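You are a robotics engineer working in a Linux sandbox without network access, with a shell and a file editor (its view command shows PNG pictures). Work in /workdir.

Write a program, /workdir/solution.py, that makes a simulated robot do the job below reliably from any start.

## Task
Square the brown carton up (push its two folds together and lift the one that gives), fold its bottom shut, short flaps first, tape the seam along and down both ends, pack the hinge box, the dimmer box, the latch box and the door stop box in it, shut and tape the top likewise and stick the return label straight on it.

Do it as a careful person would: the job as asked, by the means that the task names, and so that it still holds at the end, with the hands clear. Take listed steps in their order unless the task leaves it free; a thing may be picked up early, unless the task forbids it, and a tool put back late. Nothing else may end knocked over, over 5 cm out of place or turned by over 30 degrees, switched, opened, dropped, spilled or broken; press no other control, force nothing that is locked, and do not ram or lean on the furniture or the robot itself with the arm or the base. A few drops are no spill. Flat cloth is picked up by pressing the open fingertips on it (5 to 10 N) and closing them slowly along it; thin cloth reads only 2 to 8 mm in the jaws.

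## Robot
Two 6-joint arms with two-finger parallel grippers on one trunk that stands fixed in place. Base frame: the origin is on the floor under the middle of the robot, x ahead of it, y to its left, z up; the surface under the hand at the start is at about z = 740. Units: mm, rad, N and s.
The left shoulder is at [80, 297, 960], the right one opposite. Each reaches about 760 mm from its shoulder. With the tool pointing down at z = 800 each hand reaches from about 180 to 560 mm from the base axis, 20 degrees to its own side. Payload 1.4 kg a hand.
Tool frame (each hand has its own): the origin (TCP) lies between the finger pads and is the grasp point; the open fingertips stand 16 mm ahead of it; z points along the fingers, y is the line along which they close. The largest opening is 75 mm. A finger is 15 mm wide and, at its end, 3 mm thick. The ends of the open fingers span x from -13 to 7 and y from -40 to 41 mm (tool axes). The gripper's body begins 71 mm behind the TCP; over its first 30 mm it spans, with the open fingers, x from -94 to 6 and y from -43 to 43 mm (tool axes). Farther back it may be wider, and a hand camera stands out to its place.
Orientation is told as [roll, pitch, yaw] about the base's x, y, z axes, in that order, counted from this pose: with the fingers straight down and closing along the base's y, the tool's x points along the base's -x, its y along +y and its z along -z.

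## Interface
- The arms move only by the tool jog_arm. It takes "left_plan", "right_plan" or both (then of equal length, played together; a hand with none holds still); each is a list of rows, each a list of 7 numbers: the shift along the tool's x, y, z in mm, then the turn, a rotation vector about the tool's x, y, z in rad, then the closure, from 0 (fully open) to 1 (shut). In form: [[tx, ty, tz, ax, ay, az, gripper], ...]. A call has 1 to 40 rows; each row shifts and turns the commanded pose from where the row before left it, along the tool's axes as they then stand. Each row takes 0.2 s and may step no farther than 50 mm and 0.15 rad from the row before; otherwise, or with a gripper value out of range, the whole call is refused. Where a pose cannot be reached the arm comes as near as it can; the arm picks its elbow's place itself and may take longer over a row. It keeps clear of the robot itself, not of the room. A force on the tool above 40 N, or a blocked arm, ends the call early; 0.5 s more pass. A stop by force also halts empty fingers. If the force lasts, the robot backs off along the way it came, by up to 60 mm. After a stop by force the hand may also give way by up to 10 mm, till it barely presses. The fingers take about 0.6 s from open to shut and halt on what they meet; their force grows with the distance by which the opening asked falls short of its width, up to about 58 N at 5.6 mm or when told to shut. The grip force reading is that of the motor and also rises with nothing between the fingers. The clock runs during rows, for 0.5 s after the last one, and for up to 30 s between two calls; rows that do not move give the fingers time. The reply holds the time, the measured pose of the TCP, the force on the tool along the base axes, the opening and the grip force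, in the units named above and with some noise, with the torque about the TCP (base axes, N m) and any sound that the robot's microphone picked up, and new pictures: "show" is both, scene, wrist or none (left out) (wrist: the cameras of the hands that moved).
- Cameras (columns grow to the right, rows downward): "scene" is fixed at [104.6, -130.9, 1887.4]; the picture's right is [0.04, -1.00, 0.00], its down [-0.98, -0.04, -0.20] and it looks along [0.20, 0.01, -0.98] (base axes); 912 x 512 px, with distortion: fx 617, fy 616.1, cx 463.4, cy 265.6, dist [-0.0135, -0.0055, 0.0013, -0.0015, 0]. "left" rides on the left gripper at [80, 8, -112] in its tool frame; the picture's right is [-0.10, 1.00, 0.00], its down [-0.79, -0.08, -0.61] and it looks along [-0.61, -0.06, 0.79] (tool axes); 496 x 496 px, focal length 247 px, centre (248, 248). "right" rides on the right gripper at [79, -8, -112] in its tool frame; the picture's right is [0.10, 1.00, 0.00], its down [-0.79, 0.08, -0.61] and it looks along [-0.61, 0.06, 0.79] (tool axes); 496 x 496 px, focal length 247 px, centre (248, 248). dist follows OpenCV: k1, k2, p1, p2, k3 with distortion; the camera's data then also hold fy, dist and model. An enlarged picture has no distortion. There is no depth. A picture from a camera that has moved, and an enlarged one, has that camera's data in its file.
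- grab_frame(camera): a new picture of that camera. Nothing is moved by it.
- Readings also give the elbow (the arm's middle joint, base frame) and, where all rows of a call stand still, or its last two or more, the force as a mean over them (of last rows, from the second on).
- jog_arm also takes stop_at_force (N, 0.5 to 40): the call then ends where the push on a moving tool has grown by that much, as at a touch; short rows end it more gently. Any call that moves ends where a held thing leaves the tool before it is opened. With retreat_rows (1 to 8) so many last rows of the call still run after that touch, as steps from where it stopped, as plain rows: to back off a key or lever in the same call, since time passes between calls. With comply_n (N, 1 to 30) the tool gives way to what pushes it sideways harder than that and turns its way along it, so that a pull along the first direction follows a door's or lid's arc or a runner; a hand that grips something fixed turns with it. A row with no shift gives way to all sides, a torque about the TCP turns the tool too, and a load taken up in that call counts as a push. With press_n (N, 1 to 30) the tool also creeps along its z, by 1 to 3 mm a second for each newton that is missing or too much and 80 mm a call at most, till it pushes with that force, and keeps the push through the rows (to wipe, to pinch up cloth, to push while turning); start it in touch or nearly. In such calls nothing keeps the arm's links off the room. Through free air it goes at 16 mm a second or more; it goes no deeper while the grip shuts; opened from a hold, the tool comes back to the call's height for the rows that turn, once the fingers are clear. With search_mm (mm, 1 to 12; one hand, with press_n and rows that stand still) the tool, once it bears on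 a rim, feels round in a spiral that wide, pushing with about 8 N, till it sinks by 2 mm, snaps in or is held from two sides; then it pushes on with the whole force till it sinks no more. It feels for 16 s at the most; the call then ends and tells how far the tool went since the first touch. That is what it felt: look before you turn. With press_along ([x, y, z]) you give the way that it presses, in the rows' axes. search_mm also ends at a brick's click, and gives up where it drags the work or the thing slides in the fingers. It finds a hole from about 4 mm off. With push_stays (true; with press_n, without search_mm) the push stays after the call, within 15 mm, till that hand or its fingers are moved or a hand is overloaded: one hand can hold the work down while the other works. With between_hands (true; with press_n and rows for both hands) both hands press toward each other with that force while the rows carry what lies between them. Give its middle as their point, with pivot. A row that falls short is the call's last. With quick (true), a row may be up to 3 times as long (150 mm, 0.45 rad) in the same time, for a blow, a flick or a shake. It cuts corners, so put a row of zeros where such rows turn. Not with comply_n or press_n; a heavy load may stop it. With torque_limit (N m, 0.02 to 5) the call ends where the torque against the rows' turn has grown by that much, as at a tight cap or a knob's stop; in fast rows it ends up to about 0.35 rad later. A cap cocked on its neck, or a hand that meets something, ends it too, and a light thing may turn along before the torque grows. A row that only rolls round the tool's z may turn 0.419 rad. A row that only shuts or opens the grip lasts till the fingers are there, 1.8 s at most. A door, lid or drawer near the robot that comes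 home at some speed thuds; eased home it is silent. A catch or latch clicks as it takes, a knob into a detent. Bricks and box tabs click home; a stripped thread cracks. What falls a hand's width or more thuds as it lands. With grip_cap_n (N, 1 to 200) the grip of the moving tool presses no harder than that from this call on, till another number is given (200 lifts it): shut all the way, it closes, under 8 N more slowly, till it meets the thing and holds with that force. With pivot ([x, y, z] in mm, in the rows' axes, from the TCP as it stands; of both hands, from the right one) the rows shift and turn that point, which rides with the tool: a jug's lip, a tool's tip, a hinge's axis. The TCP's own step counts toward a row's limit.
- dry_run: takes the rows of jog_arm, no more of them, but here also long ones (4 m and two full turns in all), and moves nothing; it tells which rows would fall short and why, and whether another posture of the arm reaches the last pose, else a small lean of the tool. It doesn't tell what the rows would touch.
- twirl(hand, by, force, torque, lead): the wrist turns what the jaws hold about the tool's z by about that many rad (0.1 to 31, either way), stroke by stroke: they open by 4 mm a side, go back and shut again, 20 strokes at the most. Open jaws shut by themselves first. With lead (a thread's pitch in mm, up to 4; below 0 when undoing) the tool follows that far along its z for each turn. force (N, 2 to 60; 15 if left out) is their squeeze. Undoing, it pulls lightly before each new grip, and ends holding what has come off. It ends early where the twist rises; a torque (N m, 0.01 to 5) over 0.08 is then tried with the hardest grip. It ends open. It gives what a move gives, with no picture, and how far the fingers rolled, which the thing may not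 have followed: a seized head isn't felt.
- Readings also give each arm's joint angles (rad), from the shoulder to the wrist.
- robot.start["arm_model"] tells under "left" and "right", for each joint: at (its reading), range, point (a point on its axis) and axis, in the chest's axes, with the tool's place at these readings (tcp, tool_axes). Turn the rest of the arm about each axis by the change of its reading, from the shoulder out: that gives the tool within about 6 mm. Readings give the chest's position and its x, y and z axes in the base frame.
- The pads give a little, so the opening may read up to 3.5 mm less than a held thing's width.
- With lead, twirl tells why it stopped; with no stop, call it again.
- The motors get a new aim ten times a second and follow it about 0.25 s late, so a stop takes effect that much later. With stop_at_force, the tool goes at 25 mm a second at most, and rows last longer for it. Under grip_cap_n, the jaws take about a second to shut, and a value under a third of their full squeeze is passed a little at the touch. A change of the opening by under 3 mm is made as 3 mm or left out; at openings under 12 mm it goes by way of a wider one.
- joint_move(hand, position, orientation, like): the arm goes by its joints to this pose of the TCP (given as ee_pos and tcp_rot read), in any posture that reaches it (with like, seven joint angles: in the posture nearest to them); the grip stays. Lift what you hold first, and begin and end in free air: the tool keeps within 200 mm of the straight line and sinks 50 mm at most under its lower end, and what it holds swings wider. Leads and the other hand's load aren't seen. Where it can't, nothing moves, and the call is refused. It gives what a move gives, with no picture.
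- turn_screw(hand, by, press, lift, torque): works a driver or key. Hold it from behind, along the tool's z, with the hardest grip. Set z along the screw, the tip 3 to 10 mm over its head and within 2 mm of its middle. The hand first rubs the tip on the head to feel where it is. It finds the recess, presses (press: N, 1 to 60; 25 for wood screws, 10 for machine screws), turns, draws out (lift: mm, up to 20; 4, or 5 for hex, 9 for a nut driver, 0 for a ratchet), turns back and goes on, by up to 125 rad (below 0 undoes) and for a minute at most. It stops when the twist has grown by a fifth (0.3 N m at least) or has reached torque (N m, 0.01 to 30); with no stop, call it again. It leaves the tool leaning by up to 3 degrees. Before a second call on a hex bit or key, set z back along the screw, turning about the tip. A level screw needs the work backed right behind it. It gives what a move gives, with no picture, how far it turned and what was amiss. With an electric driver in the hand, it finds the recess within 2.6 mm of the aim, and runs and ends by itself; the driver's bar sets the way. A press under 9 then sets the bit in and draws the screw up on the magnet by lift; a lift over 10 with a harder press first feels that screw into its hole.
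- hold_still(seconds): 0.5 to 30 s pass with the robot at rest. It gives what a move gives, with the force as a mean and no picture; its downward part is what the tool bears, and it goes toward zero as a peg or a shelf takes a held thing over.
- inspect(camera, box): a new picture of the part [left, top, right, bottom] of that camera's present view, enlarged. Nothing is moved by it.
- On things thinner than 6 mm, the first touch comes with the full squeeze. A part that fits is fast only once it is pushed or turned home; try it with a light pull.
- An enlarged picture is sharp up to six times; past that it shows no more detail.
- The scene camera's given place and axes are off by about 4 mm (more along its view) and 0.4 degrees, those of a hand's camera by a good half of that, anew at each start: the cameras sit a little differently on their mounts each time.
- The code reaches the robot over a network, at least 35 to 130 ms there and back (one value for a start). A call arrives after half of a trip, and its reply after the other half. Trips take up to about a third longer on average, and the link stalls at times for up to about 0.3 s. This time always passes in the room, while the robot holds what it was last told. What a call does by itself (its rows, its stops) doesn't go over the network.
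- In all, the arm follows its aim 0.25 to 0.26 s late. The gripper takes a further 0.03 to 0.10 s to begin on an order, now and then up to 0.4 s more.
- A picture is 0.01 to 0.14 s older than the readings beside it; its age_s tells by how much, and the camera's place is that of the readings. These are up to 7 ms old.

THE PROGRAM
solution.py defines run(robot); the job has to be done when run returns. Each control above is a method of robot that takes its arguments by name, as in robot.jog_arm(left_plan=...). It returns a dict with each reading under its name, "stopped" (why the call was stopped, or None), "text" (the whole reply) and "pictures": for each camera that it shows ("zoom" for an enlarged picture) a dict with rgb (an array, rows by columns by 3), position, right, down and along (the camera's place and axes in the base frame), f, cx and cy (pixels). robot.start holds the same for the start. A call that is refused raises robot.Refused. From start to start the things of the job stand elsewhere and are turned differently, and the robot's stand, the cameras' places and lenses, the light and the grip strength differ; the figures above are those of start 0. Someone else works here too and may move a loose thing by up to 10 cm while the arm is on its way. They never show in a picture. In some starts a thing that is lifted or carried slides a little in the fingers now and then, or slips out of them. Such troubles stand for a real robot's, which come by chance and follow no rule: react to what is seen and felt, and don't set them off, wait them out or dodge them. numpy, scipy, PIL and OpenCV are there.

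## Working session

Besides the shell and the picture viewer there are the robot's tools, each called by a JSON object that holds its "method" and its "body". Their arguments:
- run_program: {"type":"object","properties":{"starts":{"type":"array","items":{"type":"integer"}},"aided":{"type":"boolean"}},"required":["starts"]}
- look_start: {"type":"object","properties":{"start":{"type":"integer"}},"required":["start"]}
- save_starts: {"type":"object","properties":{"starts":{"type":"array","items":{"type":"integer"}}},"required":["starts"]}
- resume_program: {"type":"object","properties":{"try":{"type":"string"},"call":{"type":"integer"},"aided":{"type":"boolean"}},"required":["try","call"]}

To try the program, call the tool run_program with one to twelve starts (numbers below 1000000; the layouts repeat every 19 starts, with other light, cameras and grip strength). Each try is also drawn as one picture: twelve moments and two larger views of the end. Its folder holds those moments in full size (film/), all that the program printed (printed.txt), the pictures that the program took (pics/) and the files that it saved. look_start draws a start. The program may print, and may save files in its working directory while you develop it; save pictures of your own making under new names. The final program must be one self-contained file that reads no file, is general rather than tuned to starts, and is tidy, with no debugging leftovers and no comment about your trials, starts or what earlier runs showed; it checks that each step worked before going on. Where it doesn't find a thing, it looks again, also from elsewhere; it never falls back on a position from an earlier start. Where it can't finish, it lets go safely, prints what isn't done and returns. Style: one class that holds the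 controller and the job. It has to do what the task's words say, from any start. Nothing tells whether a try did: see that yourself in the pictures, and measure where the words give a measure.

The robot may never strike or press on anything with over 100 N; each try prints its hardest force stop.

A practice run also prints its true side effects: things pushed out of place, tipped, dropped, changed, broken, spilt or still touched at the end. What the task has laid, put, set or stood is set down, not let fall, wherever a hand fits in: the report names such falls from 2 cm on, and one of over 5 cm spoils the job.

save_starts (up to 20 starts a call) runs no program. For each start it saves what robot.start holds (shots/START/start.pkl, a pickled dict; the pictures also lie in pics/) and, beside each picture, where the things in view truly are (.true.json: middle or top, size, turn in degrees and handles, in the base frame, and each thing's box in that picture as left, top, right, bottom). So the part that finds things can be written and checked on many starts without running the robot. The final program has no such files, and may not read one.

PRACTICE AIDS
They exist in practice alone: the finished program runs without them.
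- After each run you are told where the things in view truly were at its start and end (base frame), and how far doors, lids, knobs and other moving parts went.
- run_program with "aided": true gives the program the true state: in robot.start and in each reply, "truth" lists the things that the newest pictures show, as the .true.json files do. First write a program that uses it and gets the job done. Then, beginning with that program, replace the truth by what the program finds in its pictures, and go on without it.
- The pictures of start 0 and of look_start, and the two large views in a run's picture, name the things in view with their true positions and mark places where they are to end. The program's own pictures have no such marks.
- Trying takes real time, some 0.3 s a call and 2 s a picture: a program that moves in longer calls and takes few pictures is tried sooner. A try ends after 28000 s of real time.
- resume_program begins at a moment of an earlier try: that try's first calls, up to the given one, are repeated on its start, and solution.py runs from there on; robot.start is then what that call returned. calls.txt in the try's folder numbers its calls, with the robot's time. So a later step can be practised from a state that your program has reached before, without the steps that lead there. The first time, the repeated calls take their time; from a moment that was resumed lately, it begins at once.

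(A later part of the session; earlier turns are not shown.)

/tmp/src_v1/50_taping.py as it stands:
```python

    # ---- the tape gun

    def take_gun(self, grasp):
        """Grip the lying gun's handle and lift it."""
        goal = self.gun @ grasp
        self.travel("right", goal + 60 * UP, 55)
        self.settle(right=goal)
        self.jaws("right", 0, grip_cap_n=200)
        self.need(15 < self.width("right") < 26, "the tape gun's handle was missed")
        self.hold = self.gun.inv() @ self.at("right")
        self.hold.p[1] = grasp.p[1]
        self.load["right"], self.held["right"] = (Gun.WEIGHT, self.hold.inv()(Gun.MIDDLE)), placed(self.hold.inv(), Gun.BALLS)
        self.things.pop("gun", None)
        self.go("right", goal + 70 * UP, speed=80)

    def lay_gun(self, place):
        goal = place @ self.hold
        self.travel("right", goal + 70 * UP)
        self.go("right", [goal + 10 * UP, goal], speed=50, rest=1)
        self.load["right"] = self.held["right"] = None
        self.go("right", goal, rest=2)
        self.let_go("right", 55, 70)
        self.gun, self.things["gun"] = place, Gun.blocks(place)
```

```bash
cd /workdir && cat src/25_handling.py src/28_layout.py src/30_squaring.py src/40_turning.py
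```

```text
    # ---- taking things and setting them down

    def carry(self, hand, name, hold):
        """Note what the hand holds, and its pose from the thing's spot."""
        shape = self.shape[name]
        self.hold[hand], self.carried[hand], self.things[name] = hold, name, []
        self.load[hand], self.held[hand] = (shape.weight, hold.inv()(shape.middle)), placed(hold.inv(), shape.balls)

    def unload(self, hand, spot=None):
        name = self.carried[hand]
        self.put(name, spot or self.spots[name])
        self.carried[hand] = self.load[hand] = self.held[hand] = None

    def still_holds(self, hand):
        return self.carried[hand] and abs(self.width(hand) + 1.5 - self.shape[self.carried[hand]].width) < 5 and self.last[hand + "_grasp_force"] > 4

    def take(self, hand, name, grasp):
        """Grip a thing and lift it. Returns False if it no longer lies where it was seen."""
        shape = self.shape[name]
        self.travel(hand, self.spots[name] @ grasp + 65 * UP, max(55, shape.width + 16))
        if self.find(name) > 12:
            return False
        goal = self.spots[name] @ grasp
        goal += self.settle(within=1.5, **{hand: goal + 36 * UP})[hand]
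        self.go(hand, goal, speed=50, rest=1)
        self.jaws(hand, 0, rest=6, grip_cap_n=shape.squeeze)
        hold = self.spots[name].inv() @ self.at(hand)
        self.carry(hand, name, hold + (0, grasp.p[1] - hold.p[1], 0))
        self.need(self.still_holds(hand), "the %s was missed" % name)
        self.need(self.go(hand, goal + 60 * UP, speed=60, rest=2) and self.still_holds(hand), "the %s slipped out" % name)
        return True

    def set_down(self, hand, way):
        """Carry the held thing along a way of its own, set it down at the end and go back."""
        name = self.carried[hand]
        self.travel(hand, way[0] @ self.hold[hand], speed=170)
        self.find_held(hand)
        poses = [place @ self.hold[hand] for place in way]
        trim = self.settle(within=2, **{hand: poses[0]})[hand]
        for pose in poses[1:-1]:
            self.need(self.go(hand, pose + trim, speed=80, rest=1), "the %s slipped out" % name)
            self.on_track(hand, within=16)
            trim += np.clip(0.7 * (pose.p - self.at(hand).p), -4, 4)
        self.go(hand, poses[-1] + trim, speed=40)
        self.unload(hand, way[-1])
        self.go(hand, poses[-1] + trim * (1, 1, 0) - 2 * UP, rest=2)
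        self.note("put", self.at(hand).p - poses[-1].p)
        self.jaws(hand, max(45, self.shape[name].width + 7), grip_cap_n=200)
        self.go(hand, poses[-2::-1], speed=90)

    @staticmethod
    def way_down(spot):
        return [spot + up * UP for up in (70, 10, 0)]

    def back_off(self, *hands):
        """Stop pushing and draw the hands up. What they still carry is put back, and what they have lost is looked for."""
        lost = [h for h in hands if self.carried[h] and not self.still_holds(h)]
        names = [self.carried[h] for h in lost]
        for hand in lost:
            self.unload(hand)
        self.ease(*hands)
        self.point.update({h: vec(0, 0, 16) for h in hands})
        self.move(**{h: self.at(h) for h in hands}, rest=3,
                  grip={h: min(self.grip[h], 0.6) for h in hands if not self.carried[h] and self.width(h) > 1})
        for hand in hands:
            tip = self.aim(hand)(0, 0, 16)
            rise = max(60, TABLE + 225 - tip[2]) if self.in_carton(tip) else 60
            self.go(hand, [self.raised(hand, rise * t) for t in (1 / 3, 2 / 3, 1)], speed=80)
        for hand in hands:
            if self.carried[hand]:
                self.set_down(hand, self.way_down(self.spots[self.carried[hand]]))
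        for name in names:
            self.find(name)

    def repeat(self, step, done, what, hands=HANDS, tries=5):
        """Take a step till its result is there. After a mishap the hands back off first."""
        mishap = False
        for attempt in range(tries + 1):
            try:
                if mishap:
                    self.back_off(*hands)
                mishap = False
                if done():
                    return
                if attempt < tries:
                    step()
            except Failed as trouble:
                print("While %s, %s." % (what, trouble))
                mishap = True
        raise Failed("%s did not succeed" % what)

    # ---- where the work is done

    def on_table(self, point):
        return cv2.pointPolygonTest(self.table, (float(point[0]), float(point[1])), True)

    @staticmethod
    def best(options, rating, enough):
        """The first option that is rated high enough, or else the best, with its rating."""
        found, top = None, -999.0
        for option in options:
            this = rating(option, top)
            if this > top:
                found, top = option, this
            if top >= enough:
                break
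        return found, top

    @staticmethod
    def spots_round(x, y, yaw, xs, ys, yaws=(0,)):
        return [spot_at(x + dx, y + dy, yaw + turn) for dx, dy, turn in sorted(product(xs, ys, yaws), key=lambda d: norm(vec(d) * (1, 1, 3)))]

    def standing_room(self, spot, blocks):
        """How well the standing carton keeps clear of blocks, and stays on the table."""
        foot = Block(spot + 20 * UP, np.r_[2 * Carton.HALF[:2], 16])
        return min(distance(foot.balls(), blocks), 45 + min(self.on_table(corner) for corner in foot.corners()))

    def plan_spots(self):
        """Spots for folding the flaps, for taping and for packing, as the arms need them and the room allows."""
        fixed = self.blocks("table", "carton", "gun", *BOXES)

        def taping(spot, beat):
            rating = self.standing_room(spot, fixed + self.things["gun"])
            for height in (Carton.ON_FLAPS, Carton.ON_BOTTOM):
                if rating > beat:
                    rating = min(rating, self.plan_stroke(spot + height * UP, Gun.BACKHAND, fixed)[-1])
            return rating

        def standing(spot, _):
            return self.standing_room(spot, fixed)

        self.tape_spot = self.best(self.spots_round(455, -20, 57, range(-45, 61, 15), range(-40, 121, 20), (-6, 0, 6, 12)), taping, 14)[0]
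        self.fold_spot = self.best(self.spots_round(425, 5, 22, range(-40, 81, 10), (0, 15)), standing, 22)[0]
        self.pack_spot = self.best(self.spots_round(405, 85, 12, range(-40, 81, 10), (0, 15)), standing, 22)[0]
        self.zone = [Block(spot + 95 * UP, np.r_[2 * Carton.HALF[:2], 190])
                     for spot in (self.tape_spot, self.tape_spot.toward(self.fold_spot, 0.5), self.fold_spot, self.pack_spot)]

    # ---- squaring up

    @staticmethod
    def fold_at(hand, square):
        """Where a hand's fold lies, from the carton's spot."""
        return vec(0, 116, np.interp(square, (20, 45), (-1.6, 2))) if hand == "left" else vec(0, -118 - 166 * cos(square), 166 * sin(square) - 1.2)

    def on_fold(self, hand, spot, square, along, pitch, lean, shift=(0, 0, 0), force=(0, 0, 0)):
        """The corner of the shut fingertips on a fold."""
        side = SIDE[hand]
        if hand == "left":
            lean += np.interp(square, (50, 100), (0, 50 - lean))
        R = spot.R @ rx(-side * lean) @ ry(-pitch) @ DOWN
        self.point[hand] = vec(7, -3 * side, 16)
        point = spot(self.fold_at(hand, square) + (along, 0, 0) + shift)
        return Pose(point - R @ self.point[hand], R).pushing(spot.R @ vec(force), point)

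    def opening_spots(self):
        """Where the carton is opened (out from under the trunk) and where it slides to as its right fold rises."""
        spot = self.carton.spot
        begin = spot + (max(0.0, 352 + 120 * abs(sin(spot.yaw())) - spot.p[0]), 0, 0)
        slides = np.linspace(max(0.0, begin.p[1] - 40), 0, 8)
        around = self.blocks("table", "carton", *BOXES)
        return begin, self.best((begin @ Pose((0, -slide, 0)) for slide in slides),
                                lambda end, _: distance(Block(end + 20 * UP, (272, 247, 16)).balls(), around), 30)[0]

    def square_up(self, attempt=0):
        """Push the two folds together, lift the right one and bend the carton past square, so that it stays open."""
        spot, (begin, end) = self.carton.spot, self.opening_spots()
        blocks, lift = self.blocks("table", "carton"), (0, 1.5, -1.5, 3)[attempt % 4]

        def slid(square):
            return begin.toward(end, np.clip((cos(25) - cos(square)) / cos(25), 0, 1))

        def way(hand, *style):
            out = (0, 9 * SIDE[hand], 0)
            ready = self.on_fold(hand, spot, 2, *style, out)
            return [ready + 70 * UP, ready] + [self.on_fold(hand, slid(a), a, *style) for a in (2, 50, 100, 117 - 17 * SIDE[hand])]

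        def styles(along):
            found = {}
            for hand, pitches, leans in (("left", (25, 10, 40, 0, -15), (28, 18)), ("right", (35, 22, 48, 8), (20, 12, 30))):
                found[hand] = self.best(product([along], pitches, leans), lambda o, beat: self.rate(hand, way(hand, *o), blocks, 0, beat=beat), 7)
            return found

        style = self.best(map(styles, (0, -20, 20, -38, 38)), lambda found, _: min(found[h][1] for h in HANDS), 7)[0]
        self.note("styles", str(style))
        self.need(min(style[h][1] for h in HANDS) > -3, "there is no room at the carton's folds")
        style = {h: style[h][0] for h in HANDS}
        self.travel_both(**{h: (way(h, *style[h])[0], 0) for h in HANDS})
        self.need(self.find_carton() < 12, "the carton was moved")
        spot = self.carton.spot
        trim = self.settle(**{h: way(h, *style[h])[1] + lift * UP * (h == "right") for h in HANDS})

        def squeeze(place, square, force, shift=0.0):
            toward = unit(self.fold_at("left", square) - self.fold_at("right", square))
            return {"left": self.on_fold("left", place, square, *style["left"], force=(0, -force * toward[1], -0.7 * (square < 30))),
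                    "right": self.on_fold("right", place, square, *style["right"], (0, 0, shift), force * toward)}

        def span():
            return norm(self.at("left")(self.point["left"]) - self.at("right")(self.point["right"]))

        for place, square, force in ((spot, 2, 0), (spot, 2, 8), (begin, 2, 8), (begin, 10, 8), (begin, 10, 16), (begin, 13, 19)):
            self.move(**{h: goal + trim[h] for h, goal in squeeze(place, square, force, lift).items()}, speed=35, rest=2)
            self.note("press", square, force, span())
            self.need(span() > 375, "a finger slipped off its fold")
        for square in (18, 24, 31, 38, 46, 55, 64, 73, 82, 91, 100):
            arm = 240 * 170 * sin(square) / norm(self.fold_at("left", square) - self.fold_at("right", square))
            self.firm(**squeeze(slid(square), square, min(16.0, 520 / arm)), cap=4, speed=30,
                      free={"left": UP, **({"right": spot.R[:, 1]} if square < 35 else {})})
            self.note("open", square, span())
            self.on_track("left", "right", within=30)
        self.ease()

        def press(square, moment, out=0.0):
            down = min(6.0, max(0.0, moment - 84) / (170 * sin(square - 90) + 34)) if square > 90 else 0
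            return self.on_fold("right", end, square, *style["right"], (0, 0, 2 + out), (0, 0.2 * down + 0.5 * (moment > 0), -down))

        self.go("right", press(103, 400))
        away = self.aim("left").ahead(0)
        self.go("left", [away + end.R @ vec(0, 14, 8), away + end.R @ vec(0, 40, 70), away + end.R @ vec(0, 150, 150)])
        for square in (110, 118, 126, 133, 137):
            self.firm(right=press(square, 400 + 12 * (square - 110)), cap=2.5, rest=2 * (square > 135))
            self.note("bend", square)
        self.ease()
        self.go("right", [press(a, 6 * (a - 80)) for a in range(130, 89, -8)] + [press(85, 0, 12), press(85, 0, 45)], speed=60)
        self.carton = self.carton.moved(end, 78)

    # ---- turning the carton

    def stand_up(self, spot, height):
        """Take the lying carton by the near flap of its roof and rock it over its far edge onto its far end."""
        carton = self.carton
        foot = vec(-Carton.HALF[0], 0, -height)
        reach = vec(Carton.WIDTH * (sin(carton.square) - 0.5), 0, Carton.LONG + 68) - foot
        poise = np.degrees(np.arctan2(reach[2], reach[0]))
        start = Pose(carton.flap(2)(0, 0, 68), carton.spot.R)
        end = spot @ Pose((foot[0], -Carton.WIDTH / 2 * cos(carton.square), 0))

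        def pose(turn, roll, dip, steep, tilt):
            rise = ry(tilt - 90) @ reach
            place = start.toward(end @ Pose((max(rise[0], 0), 0, 0)), np.clip((tilt - 15) / (poise - 15), 0, 1))
            R = place.R @ ry(np.clip(tilt + 8, dip, steep)) @ pointing(turn, 0, roll)
            bearing = np.interp(tilt, (poise - 22, poise - 10, poise - 3, poise + 2, 80, 90), (0, -11, -11, 8, 8, 0))
            return Pose(np.r_[place.p[:2], TABLE + rise[2] - bearing if tilt else start.p[2]], R).ahead(-7)

        def way(*option):
            return [pose(*option, 0).ahead(-45)] + [pose(*option, t) for t in (0, 25, 42, poise, 75, 90)]

        hand, loose = "right", max(poise + 6, 58)
        options = [(turn, roll, dip, steep) for dip, steep, turn, roll in product((24, 30, 36), (60, 52), (0, 15, -15, 30), (90, -90))]
        option = self.choose(hand, way, options, self.blocks("carton"), 34, enough=8, what="standing the carton up")
        self.travel(hand, way(*option)[0], 40)
        self.go(hand, pose(*option, 0), speed=60, rest=1)
        self.pinch(hand)
        self.go(hand, [pose(*option, t) for t in np.linspace(5, loose, 12)], speed=80)
        self.note("poised")
        self.go(hand, [pose(*option, t) for t in np.linspace(loose, 80, 4)], speed=70, grip=1 - 15 / 75)
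        self.go(hand, [pose(*option, t) for t in (85, 90)], speed=50, grip=1 - 24 / 75, rest=2)
        self.go(hand, [pose(*option, 90), pose(*option[:3], 48, 90).ahead(-20) + 28 * UP], speed=60, grip=0.4)
        self.carton = Carton(spot, height, carton.square, carton.upper, carton.lower)

    def topple(self, spot):
        """Lift the carton by its near upper corners between two fingertips, so that it swings over, and lay it on its far wall."""
        point = vec(-62, 0, 27)
        reach = point - (Carton.HALF[0], 0, -Carton.ON_FLAPS)
        arc = [spot @ Pose(ry(tilt) @ reach - (Carton.ON_FLAPS, 0, 0)) for tilt in (50, 58, 66, 74, 81, 87, 90)]
        first = self.carton.pose @ Pose(point)
        high = Pose(np.r_[first.p[:2], arc[0].p[2] + 10], first.R)

        def goal(hand, cant, lean, axle, gap=0.0, force=0.0, weight=0.0):
            side = SIDE[hand]
            R = axle.R @ rx(-side * cant) @ ry(-lean) @ DOWN
            self.point[hand] = vec(np.clip(lean, -7, 7), side * 37.5, 16)
            touch = axle(0, side * (Carton.HALF[1] + gap), 0)
            return Pose(touch - R @ self.point[hand], R).pushing(axle.R @ vec(0, -side * force, weight / 2), touch)

        def style(hand, leans, *places):
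            return vec(self.choose(hand, lambda *o: [goal(hand, *o, *place) for place in places], product((42, 52), leans),
                                   self.blocks("carton"), 75, enough=10, what="the carton's ends"))

        styles = {h: (style(h, (25, 10, 40, -10, 55, 70), (first + 45 * UP, 15), (first,), (high,)),
                      style(h, (25, 10, -10), (arc[0] + 10 * UP,), (arc[-1],))) for h in HANDS}

        def both(t, *place):
            return {h: goal(h, *(1 - t) * styles[h][0] + t * styles[h][1], *place) for h in HANDS}

        self.travel_both(**{h: (pose, 75) for h, pose in both(0, first + 45 * UP, 15).items()})
        self.settle(within=1.5, **both(0, first, 10))
        for force in (0, 4, 9):
            self.firm(**both(0, first, -1, force), free={"left": first.R[:, 1]}, cap=4)
            self.note("clamp", force)
        self.on_track("left", "right")
        for t, axle in ([(0, first.toward(high, t)) for t in (0.2, 0.45, 0.7, 1)]
                        + [(t, high.toward(arc[0] + 10 * UP, t)) for t in np.linspace(0, 1, 7)[1:]] + [(1, axle) for axle in arc]):
            weight = np.interp(axle.p[2], (arc[0].p[2] - 5, high.p[2]), (1.3, 2.5))
            self.firm(**both(t, axle, -1, 9, weight), free={"left": axle.R[:, 1]}, cap=4)
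            self.note("topple", axle.p[2])
            self.on_track("left", "right", within=25)
        self.ease()
        self.move(**{h: [both(1, arc[-1], 18)[h], both(1, arc[-1] + 50 * UP, 18)[h]] for h in HANDS}, speed=60)
        self.carton = Carton(spot, None, 90, self.carton.lower[[0, 1, 3, 2]], self.carton.upper[[0, 1, 3, 2]])
```

```bash
cd /workdir && cat src/45_folding.py src/50_taping.py src/60_packing.py src/70_label.py
```

```text
    # ---- flaps

    @staticmethod
    def astride(hand, wall, lean, cant=0.0):
        """Tool axes that point down a wall and close across it, the wrist leaning toward the shoulder."""
        along = wall.R[:, 1] * np.sign(wall.R[:, 1] @ (wall.p - vec(60, 300 * SIDE[hand], 0)))
        return rot(wall.R[:, 1] * np.radians(cant)) @ pointing(heading(along), 90 - lean)

    def pinch(self, *hands):
        self.move(**{h: self.aim(h) for h in hands}, grip=1.0, rest=3, grip_cap_n=200)
        self.need(min(self.width(h) for h in hands) > 1.0, "a flap was missed")

    def let_go(self, hand, opening=40, rise=50):
        self.jaws(hand, opening, rest=1)
        self.go(hand, [self.raised(hand, rise / 2), self.raised(hand, rise)], speed=100)

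    def take_ends(self, spot):
        """Pinch both short flaps and set the carton square on a spot."""
        square, grasps = self.carton.moved(spot, 90), {}
        for k, hand in enumerate(HANDS):
            def way(lean):
                poses = [Pose(c.flap(k)(0, SIDE[hand] * 27, 74), self.astride(hand, c.wall(k)[0], lean)) for c in (self.carton, square)]
                return [poses[0] + (0, 0, 40)] + poses

            grasps[hand] = way(*self.choose(hand, way, product((20, 28, 36, 44)), self.blocks("carton"), 55, enough=6,
                                            what="taking a short flap"))
        self.travel_both(**{h: (grasps[h][0], 55) for h in HANDS})
        self.move(**{h: grasps[h][1] for h in HANDS}, speed=70)
        self.pinch(*HANDS)
        self.move(**{h: grasps[h][2] for h in HANDS}, speed=60, rest=1)
        self.carton, self.point = square, {h: vec(0, 0, 16) for h in HANDS}

    def tuck(self, hand, k):
        """Push a pinched short flap in, far enough past shut to make up for its springing back. The other hand holds the carton."""
        wall, other = self.carton.wall(k)[0], OTHER[hand]
        hold = self.aim(other).ahead(0)

        def pose(lean, angle):
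            radius, opening = np.interp(angle, (100, 134), (60, 36)), min(4 + angle, 36)
            flap = self.carton.flap(k, 1, angle)
            point = flap(0, SIDE[hand] * 27, radius)
            goal = tip_at(point - wall.R[:, 0] * opening / 2, self.astride(hand, wall, lean))
            return goal.pushing(-flap.R[:, 0] * min(240, 15 * angle) / radius, point)

        lean, = self.choose(hand, lambda lean: [pose(lean, a) for a in (30, 85, 134)], product((10, 18, 26, 32)),
                            self.blocks("carton") + self.carton.blocks()[6:8], 36, self.balls(other), enough=5, least=-8, what="a short flap")
        for angle in (5, 12, 20, 30, 42, 55, 70, 85, 100, 112, 122, 130, 134):
            goal = pose(lean, angle)
            self.firm(**{hand: goal, other: hold.pushing(-goal.push[:3] * (1, 1, 0) - 5 * UP)}, free={other: UP},
                      grip={hand: 1 - min(4 + angle, 36) / 75})
            self.note("push", angle)
            self.on_track(hand)
        self.ease()
        self.move(**{hand: [pose(lean, 112), pose(lean, 85).ahead(0)], other: hold}, speed=90)
        self.let_go(hand, 36, 100)
        self.carton.upper[k] = 78

    def keel(self, cant):
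        """The shut right fingers with their long back edge level on both short flaps."""
        R = self.carton.pose.R @ rz(90) @ rx(cant) @ pointing(0, 50, 180)
        return Pose(self.carton.pose(-22, 52, Carton.SHORT + 1) - R @ vec(-8, 0, 16), R)

    def on_side(self, k, y, R, angle, opening=0.0, push=0.0, slant=0.0):
        """The outer pad's end on a long flap, pushing down on it at a slant toward the seam."""
        side = 1 - 2 * (k % 2)
        point = self.carton.flap(k, 1, angle)(min(opening, 2), side * y, 66)
        outward = R[:, 1] * np.sign(side * R[:, 1] @ self.carton.pose.R[:, 0])
        force = self.carton.pose.R @ ry(side * slant) @ UP * -push
        return tip_at(point - outward * opening / 2, R).pushing(force, point)

    def on_far(self, lean, angle, tilt, *push):
        return self.on_side(2, 94, self.carton.pose.R @ ry(-tilt) @ pointing(-90, 90 - lean), angle, *push)

    def on_near(self, cant, y, lean, angle, *push):
        return self.on_side(3, y, self.carton.pose.R @ ry(-cant) @ pointing(90, 90 - lean, 180), angle, *push)

    def fold_in(self):
        """Fold the short flaps in and the far flap half over them, and turn the carton onto the spot for taping.
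        The hands stay on the long flaps."""
        self.take_ends(self.fold_spot)
        self.tuck("left", 0)
        carton, around, far, near = self.carton, self.blocks("carton"), self.on_far, self.on_near

        def turned(pose, t=1.0):
            turn = carton.spot.toward(self.tape_spot, t) @ carton.spot.inv()
            return Pose(turn(pose.p), turn.R @ pose.R, np.r_[turn.R @ pose.push[:3], turn.R @ pose.push[3:]])

        lean, = self.choose("left", lambda lean: [far(lean, 0, 0), far(lean, 42, 42), turned(far(lean, 42, 42))],
                            product((42, 36, 30, 24)), around, 20, enough=6, what="the far flap")
        self.travel("left", far(lean, 0, 0) + 45 * UP, 56)
        self.go("left", far(lean, 0, 0), speed=70)
        self.pinch("left")
        self.tuck("right", 1)
        keel = self.keel(*self.choose("right", lambda cant: [self.keel(cant) + up * UP for up in (100, 0)], product((0, -8, -14)),
                                      around + carton.blocks()[6:8], 0, enough=4, least=-8, what="the short flaps"))
        self.travel("right", keel + 100 * UP, 0)
        self.go("right", [keel + 15 * UP, keel + 2 * UP], speed=70)
        self.go("left", [far(lean, angle, angle, 0, 6, 8) for angle in range(0, 43, 6)], speed=60, spin=25)
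        self.note("far")
        self.go("right", [keel + 15 * UP, keel + 95 * UP])
        carton.upper[2] = 42
        option = self.choose("right", lambda *o: [near(25, *o[1:], 0).ahead(-40), near(*o, 0), turned(near(*o, 0))],
                             product((12, 18, 25), (-35, -55, -70), (0, 10, -10, 20)), around, 40, enough=10, what="the near flap")
        self.travel("right", near(25, *option[1:], 0).ahead(-40), 50)
        self.go("right", [near(*option, 0), near(*option, -option[0])], speed=70)
        self.pinch("right")
        self.move(**{h: [turned(self.aim(h), t) for t in np.linspace(0.125, 1, 8)] for h in HANDS}, speed=50, spin=15, rest=1)
        self.carton = carton.moved(self.tape_spot)
        self.note("turned")

    def press_shut(self):
        """Press the long flaps down, the far one first. The left hand stays on both."""
        carton, around, far, near = self.carton, self.blocks("carton"), self.on_far, self.on_near
        begin = carton.upper.copy()
        lean, = self.choose("left", lambda lean: [far(lean, 42, 42), far(lean, 90, -10)], product((42, 36, 30, 24)), around, 20, enough=6,
                            what="the far flap")
        option = self.choose("right", lambda *o: [near(*o, a) for a in (begin[3], 90)], product((12, 18, 25), (-35, -55, -70), (0, 10, -10, 20)),
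                             around, 40, enough=10, what="the near flap")
        hold = self.aim("right") if self.grip["right"] == 1 else None
        if not hold:
            self.travel_both(left=(far(lean, begin[2], 36, 30) + 50 * UP, 30), right=(near(25, *option[1:], begin[3], 36) + 40 * UP, 36))
        for angle in (42, 46, 52, 60, 70, 80, 90, 91, 92):
            if angle >= begin[2] if hold else angle > max(50, begin[2]):
                opening = np.interp(angle, (42, 46, 60, 91, 92), (0, 20, 36, 36, 0))
                goal = far(lean, min(angle, 91), np.interp(angle, (46, 90), (42, -10)), opening, 8, (0.85 if hold else 0.4) * (90 - angle))
                helper = {"right": hold.pushing(-goal.push[:3] * (0.7, 0.7, 0) - 4 * UP)} if hold else {}
                self.firm(left=goal, **helper, grip={"left": 1 - opening / 75}, free={"right": UP})
                self.note("far", angle)
                self.on_track("left")
        self.ease()
        carton.upper[2], hold = 90, far(lean, 90, -10)
        self.move(left=hold.pushing(-20 * UP, hold(0, 0, 16)), right=near(*option, begin[3]) + 6 * UP, grip={"right": 1 - 36 / 75}, rest=1)
        for angle in (0, 8, 16, 26, 38, 50, 64, 78, 90, 90):
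            if angle >= begin[3]:
                goal = near(*option, angle, 36, min(8, 3 + angle / 6), 0.55 * (90 - angle))
                self.firm(right=goal, left=hold.pushing(-goal.push[:3] * (0.6, 0.6, 0) - 20 * UP, hold(0, 0, 16)),
                          free={"left": UP, "right": carton.flap(3, 1, angle).R[:, 2]})
                self.note("near", angle)
                self.on_track("left", "right", within=25)
        self.ease()
        self.go("left", far(lean, 90, -10, 0, 8))
        self.go("left", far(lean, 90, -10, 44, 8), grip=1 - 44 / 75, speed=50, rest=1)
        self.move(left=far(lean, 90, 0, 44).pushing(-18 * UP, carton.pose(0, 94, 52)))
        self.go("right", [self.aim("right").ahead(0), self.raised("right", 50)], speed=80)
        self.note("pin")
        carton.upper[:] = 90

    # ---- the tape gun

    def move_gun(self, spot, grasp):
        def step():
            if self.carried["right"] or self.take("right", "gun", grasp):
                self.set_down("right", self.way_down(spot))

        self.repeat(step, lambda: self.spots["gun"] is spot and not self.carried["right"], "moving the tape gun", ["right"])

    def gun_rest(self):
        """A place where the gun lies turned so that the hand can grip it both ways round."""
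        blocks = self.blocks("table", "gun") + self.zone

        def rating(spot, beat):
            place = spot @ Gun.LYING
            worst = min(self.on_table(spot.p) - 30, self.on_table(place.p), distance(placed(place, Gun.BALLS), blocks) - 6)
            way = [place @ grasp + up * UP for grasp in (Gun.BACKHAND, Gun.FOREHAND) for up in (0, 75)] if worst > beat else []
            return min(worst, self.rate("right", way, blocks, 55, beat=beat))

        places = [spot_at(x, y, yaw) for x, y, yaw in
                  sorted(product(range(220, 640, 20), range(-620, -150, 20), range(-110, 131, 10)), key=lambda o: np.hypot(o[0] - 350, o[1] + 300))]
        place, room = self.best(places, rating, 14)
        self.note("rest", place.p, place.yaw(), room)
        self.need(room > 0, "there is no room to turn the tape gun")
        return place

    def plan_stroke(self, carton, hold, blocks):
        """The gun's tilt down the last wall, the left hand's pose that steadies the carton meanwhile, and their rating."""
        hold = Gun.LYING.inv() @ hold
        kept, self.held["right"] = self.held["right"], placed(hold.inv(), Gun.BALLS)
        found = []
        for tilt in (46, 58, 70):
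            way = [carton @ Pose((0, y, z), Gun.upright(t)) @ hold for y, z, t in ((-150, 10, 5), (-135, 70, 5), (142, 70, tilt), (142, 12, tilt))]
            other = np.vstack([self.balls("right", pose, 20) for pose in way[2:]])
            poses = (tip_at(carton(66, y, Carton.HALF[2] + 3), pointing(bearing, dip, roll))
                     for dip, roll, y, bearing in product((48, 36, 26), (0, -45, -90), (20, 70, -30), (-85, -100, -70)))
            steady, rating = self.best(poses, lambda p, beat: self.rate("left", [p], blocks, 0, other, beat=beat), 15)
            found.append((tilt, steady, min(rating, self.rate("right", way, blocks, 20))))
            if found[-1][2] >= 15:
                break
        self.held["right"] = kept
        return max(found, key=lambda plan: plan[2])

    def tape(self):
        """Draw the gun up the right end, along the seam and down the left end, while the left hand holds the carton."""
        carton = self.carton.pose
        holder = [self.aim("left").ahead(0), 18.0]
        last_tilt, steady, _ = self.plan_stroke(carton, self.hold["right"], self.blocks("carton"))
        wall, top = Carton.HALF[1] + Gun.ROLLER - 4, Carton.HALF[2] + Gun.ROLLER

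        def gun(y, z, tilt):
            return carton @ Pose((0, y, z), Gun.upright(tilt)) @ Gun.LYING.inv() @ self.hold["right"]

        def roll(y, z, tilt, ahead=0.0, up=0.0, free=None):
            force, self.point["right"] = carton.R @ vec(0, ahead, up), self.hold["right"].inv()(Gun.LYING.p)
            hold = holder[0].pushing(-holder[1] * UP - force * (0.4, 0.4, 0), holder[0](0, 0, 16))
            self.need(self.firm(right=gun(y, z, tilt).pushing(force, carton(0, y, z)), left=hold, cap=6,
                                free={"left": UP, **({"right": carton.R[:, free]} if free else {})}), "the tape gun was stopped")
            self.note("roll", y, z, carton.inv()(self.at("right")(self.point["right"])))
            self.on_track("right", within=26)
            return carton.inv()(self.at("right")(self.point["right"]))

        self.travel("right", gun(-wall - 24, 20, 5))
        self.find_held("right")
        self.find_carton()
        carton = self.carton.pose
        for gap, force in ((18, 0), (9, 0), (5, 0), (1, 2), (0, 5), (0, 7)):
            roll(-wall - gap, 6, 5, force, 0, force and 1)
        for z, force in ((15, 6), (24, 6), (33, 6), (39, 6), (42, 5), (43, 1.5), (54, 0.5), (66, 0)):
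            roll(-wall, z, 5, force, 1, force and 1)
        for _ in range(4):
            if roll(3 - wall, top + 6, 5, 0, 1)[2] > top + 2:
                break
        roll(13 - wall, top + 5, 10)
        for y, force in ((-114, 0), (-113, 3), (-112, 7), (-98, 7), (-80, 7), (-60, 7), (-40, 7), (-20, 7), (0, 7)):
            roll(y, top, 15, 0.1 * force, -force, 2)
        self.ease("left")
        self.go("left", [holder[0], holder[0] + 35 * UP], speed=60)
        self.travel("left", steady + 30 * UP, 0)
        self.go("left", steady, speed=60)
        holder[:] = steady, 16.0
        for y in (0, 20, 40, 60, 80, 97, 108, 113):
            roll(y, top, np.interp(y, (0, 97), (20, last_tilt)), 0.7, -7, 2)
        roll(114, top + 2, last_tilt)
        for y, z in ((wall + 3, top + 3), (wall + 9, top - 8), (wall + 8, 42), (wall + 5, 40)):
            roll(y, z, last_tilt)
        for z, force in ((40, 2), (40, 6), (32, 6), (24, 6), (15, 6), (8, 6)):
            roll(wall, z, last_tilt, -force, -0.1 * force, 1)
        roll(wall + 6, 8, 30, -3, 0, 1)  # the blade comes onto the tape
        roll(wall + 20, 25, 40)
        self.ease()
        self.move(left=[steady, steady + 35 * UP], right=gun(wall + 20, 90, 40), speed=80)
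        self.point["right"] = vec(0, 0, 16)

    # ---- the boxes

    def grasps(self, name, tilts, leans):
        """Poses of the tool across a box, from its spot."""
        length, _, height = self.things[name][0].size
        shifts = [shift for shift in (0, 12, -12, 21, -21, 28, -28) if abs(shift) < length / 2 - 13]
        return [Pose(R=rz(turn)) @ Pose((shift, 0, max(20.5, height - 10) + abs(lean) / 4), rx(lean) @ pointing(0, 90 + tilt))
                for lean, shift, tilt, turn in product(leans, shifts, tilts, (0, 180))]

    def grip_room(self, name, spot, grasp, blocks, beat=-999.0):
        pose = spot @ grasp
        return self.rate("left", [pose, pose + 30 * UP, pose + 65 * UP], blocks, self.shape[name].width + 14, enough=6, beat=beat)

    def any_grasp(self, name):
        blocks = self.blocks("table", name)
        grasps = self.grasps(name, (-15, -30, 0, -42, 15, -52, 30), (0, 14, -14))
        return self.best(grasps, lambda grasp, beat: self.grip_room(name, self.spots[name], grasp, blocks, beat), 5)

    def rake(self, name):
        """Draw a box that is out of reach nearer, with the fingertips over its far edge."""
        box = self.things[name][0]
        outward = unit((box.pose.p - (60, 300, 0)) * (1, 1, 0))
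        across = box.pose.R[:, 1] * np.sign(box.pose.R[:, 1] @ outward)
        edge = box.pose.p + across * box.size[1] / 2 + UP * box.size[2] / 2

        def way(over, dip, roll):
            R = pointing(heading(outward + across), dip, roll)
            hook = Pose(edge + R[:, 2] * (over - 16) + UP * 6 / cos(dip), R)
            return [hook + 25 * UP, hook, hook - 100 * unit(outward + across)]

        above, hook, drawn = way(*self.choose("left", way, product((16, 10), (55, 45, 38, 32), (0, 45, -45, 90, -90)), self.blocks(name), 0,
                                              touching=30, enough=4, what="the " + name))
        self.travel("left", above, 0)
        self.go("left", [hook, hook.pushing(-2 * UP), drawn.pushing(-2 * UP - outward), drawn + 40 * UP], speed=45)
        self.put(name, self.spots[name] + (drawn.p - hook.p))

    def shift_box(self, name):
        """Move a box to a free place near the left arm."""
        grasp, room = self.any_grasp(name)
        if room < 1:
            return self.rake(name)
        balls, blocks = self.shape[name].balls, self.blocks("table", name) + self.zone

        def rating(place, beat):
            worst = min((distance(placed(place, balls), blocks) - 20) / 3, self.on_table(place.p) - 55)
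            return worst if worst <= beat else min(worst, self.grip_room(name, place, grasp, blocks, beat))

        turn = heading(grasp.R[:, 1]) - 90
        places = [Pose(vec(60, 300, TABLE) + rz(azimuth) @ vec(radius, 0, 0), rz(azimuth - turn + skew)) for skew, radius, azimuth in
                  product((0, 40, -40, 80, -80), (350, 380, 320, 410, 290, 440, 470), sorted(range(-30, 61, 5), key=lambda a: abs(a - 10)))]
        place, room = self.best(places, rating, 5)
        self.need(room > 0, "there is no free place for the %s" % name)
        if self.take("left", name, grasp):
            self.set_down("left", self.way_down(place))

    def in_carton(self, point):
        carton = self.carton
        return bool(carton and carton.height == Carton.ON_BOTTOM and (abs(carton.pose.inv()(point)) < Carton.HALF)[:2].all())

    def plan_packing(self, name, last):
        """A grasp and a way down between the flaps to the carton's right end (last) or onto both inner flaps, and their rating."""
        box, carton = self.things[name][0], self.carton
        around, ends = self.blocks("table", name), (-110, -104) if last else (48 - box.size[0],)
        inside = self.blocks("table", "carton", name) + Carton(carton.spot, carton.height, carton.square, [-4] * 4).blocks()[:8]

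        def way(grasp, gap, side, end):
            place = Pose((side * (box.size[1] / 2 + gap), end + box.size[0] / 2, 2 * Carton.BOARD), rz(-heading(grasp.R[:, 1])))
            return [carton.spot @ (place + (-side * inward, 0, up)) for inward, up in ((16, 205), (12, 130), (0, 50), (0, 14), (0, 0))]

        def rating(option, beat):
            room, grasp = option[:2]
            if room <= beat:
                return room
            places = way(*option[1:])[::-1]
            room = min(room, distance(placed(places[0], self.shape[name].balls), inside))
            return room if room <= beat else min(room, self.rate("left", [p @ grasp for p in places], inside, box.size[1] + 3, beat=beat))

        grasps = self.grasps(name, (-16, -24, -32, -10, -40), (0, 7, -7, 15, -15))
        options = ((room, grasp, *place) for grasp in grasps for room in [self.grip_room(name, box.pose, grasp, around, 0)]
                   for place in product((8, 14, 20, 2), (1, -1), ends))
        option, room = self.best(options, rating, 4)
        return option[1], way(*option[1:]), room

    def draw_along(self):
        """Draw the boxes in the carton to its left end, where the hand has no room to set them down."""
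        def tips(y, z, tilt):
            return self.carton.spot @ tip_at((0, y, z), pointing(-90, 90 - tilt))

        self.travel("left", tips(-76, 215, 34), 60)
        self.settle(within=2, left=tips(-76, 215, 34))
        for place in ((-76, 140, 34), (-76, 60, 34), (-75, 30, 33), (-62, 24, 27), (-48, 22, 21), (-34, 22, 15), (-20, 22, 10), (-10, 24, 7), (-6, 25, 6)):
            self.firm(left=tips(*place).pushing(self.carton.spot.R[:, 1] * 1.5 * (place[0] > -70)), cap=4)
            self.note("draw", place[0])
        self.ease()
        self.go("left", [tips(-20, 30, 10), tips(-22, 120, 12), tips(-40, 230, 22)], speed=80)
        self.find_carton()
        for name in set(BOXES) - set(self.loose()):
            self.put(name, self.spots[name] + self.carton.spot.R[:, 1] * 35)
            self.find(name)

    def loose(self):
        """The boxes that are not packed, the nearest first."""
        return sorted((name for name in BOXES if not self.in_carton(self.spots[name].p)), key=lambda name: norm(self.spots[name].p - (60, 300, TABLE)))

    def pack_next(self):
        """Take the next step of packing: the boxes go in two by two."""
        loose = self.loose()
        self.find_carton()
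        if len(loose) == 2 and min(self.carton.spot.inv()(self.things[name][0].corners())[:, 1].min() for name in BOXES if name not in loose) < -20:
            return self.draw_along()
        for name in loose:
            grasp, way, room = self.plan_packing(name, len(loose) <= 2)
            self.note("pack", name, room, grasp.p)
            if room > 0:
                if self.take("left", name, grasp):
                    self.set_down("left", way)
                    self.find(name)
                return
        self.shift_box(loose[0])

    # ---- the label

    def stick_label(self):
        """Take the label by its free end, lay it on the near flap, and wipe it down with the other hand."""
        top = self.carton.pose @ Pose((-42, 0, Carton.HALF[2]), rz(-90))
        blocks, label = self.blocks("label"), self.spots["label"] @ LABEL.pose

        def way(dip, bearing, roll, lift):
            grasp = Pose((-52, 0, 0), pointing(bearing, dip, roll))
            laid = top @ Pose((-19, 0, 0), ry(lift)) @ Pose((19, 0, 33 * sin(dip))) @ grasp
            return [(label @ grasp).ahead(-35), label @ grasp, label @ (grasp + (-25, 0, 70)), laid + 70 * UP, laid]

        options = sorted(product((20, 26, 32, 40), (0, 15, -15, 30, -30), (90, -90), (5, 15, 25)), key=lambda o: o[0] + abs(o[1]) + o[3] / 2)
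        before, grasp, lifted, above, laid = way(*self.choose("right", way, options, blocks, 24, touching=45, enough=4, what="the label"))
        self.travel("right", before, 24)
        self.settle(within=1.5, right=grasp + 2 * UP)
        self.jaws("right", 0, grip_cap_n=200)
        self.go("right", [grasp.toward(lifted, 0.3), lifted], speed=40)
        self.held["right"] = chain((0, 0, 30, 30), (0, 0, 80, 38), 3)
        self.travel("right", above, speed=150)
        self.held["right"] = None
        self.note("above")
        self.settle(within=1.5, right=laid + 55 * UP)
        self.note("hover")
        self.go("right", laid + 25 * UP, speed=30, rest=1)
        self.note("half")
        self.go("right", laid, speed=30, rest=1)
        self.note("laid")

        def tip(bearing, dip, x, y, force=0.0):
            pose = tip_at(top(x, y, 3), pointing(bearing, dip))
            return pose.pushing(-force * UP, pose(0, 0, 16))

        style = self.choose("left", lambda *o: [tip(*o, 30, 0) + 40 * UP, tip(*o, 30, 0), tip(*o, 0, 0)], product((-80, -95, -60, -110), (50, 40, 60)),
                            self.blocks("carton"), 0, self.balls("right"), enough=10, what="pressing the label")
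        self.travel("left", tip(*style, 30, 0) + 40 * UP, 0)
        self.go("left", [tip(*style, 30, 0), tip(*style, 30, 0, 7)], speed=50, rest=3)
        self.note("pressed")
        self.jaws("right", 10)
        self.note("opened")
        self.go("right", [laid.ahead(-40), laid.ahead(-40) + 60 * UP], speed=40)
        self.note("away")
        self.watch("right", top.p)
        for x in (0, -38):
            self.go("left", tip(*style, x, 0, 7), speed=30, rest=3)
            self.note("wipe")
        self.go("left", [tip(*style, -38, 0), tip(*style, -38, 0) + 40 * UP], speed=60)
```

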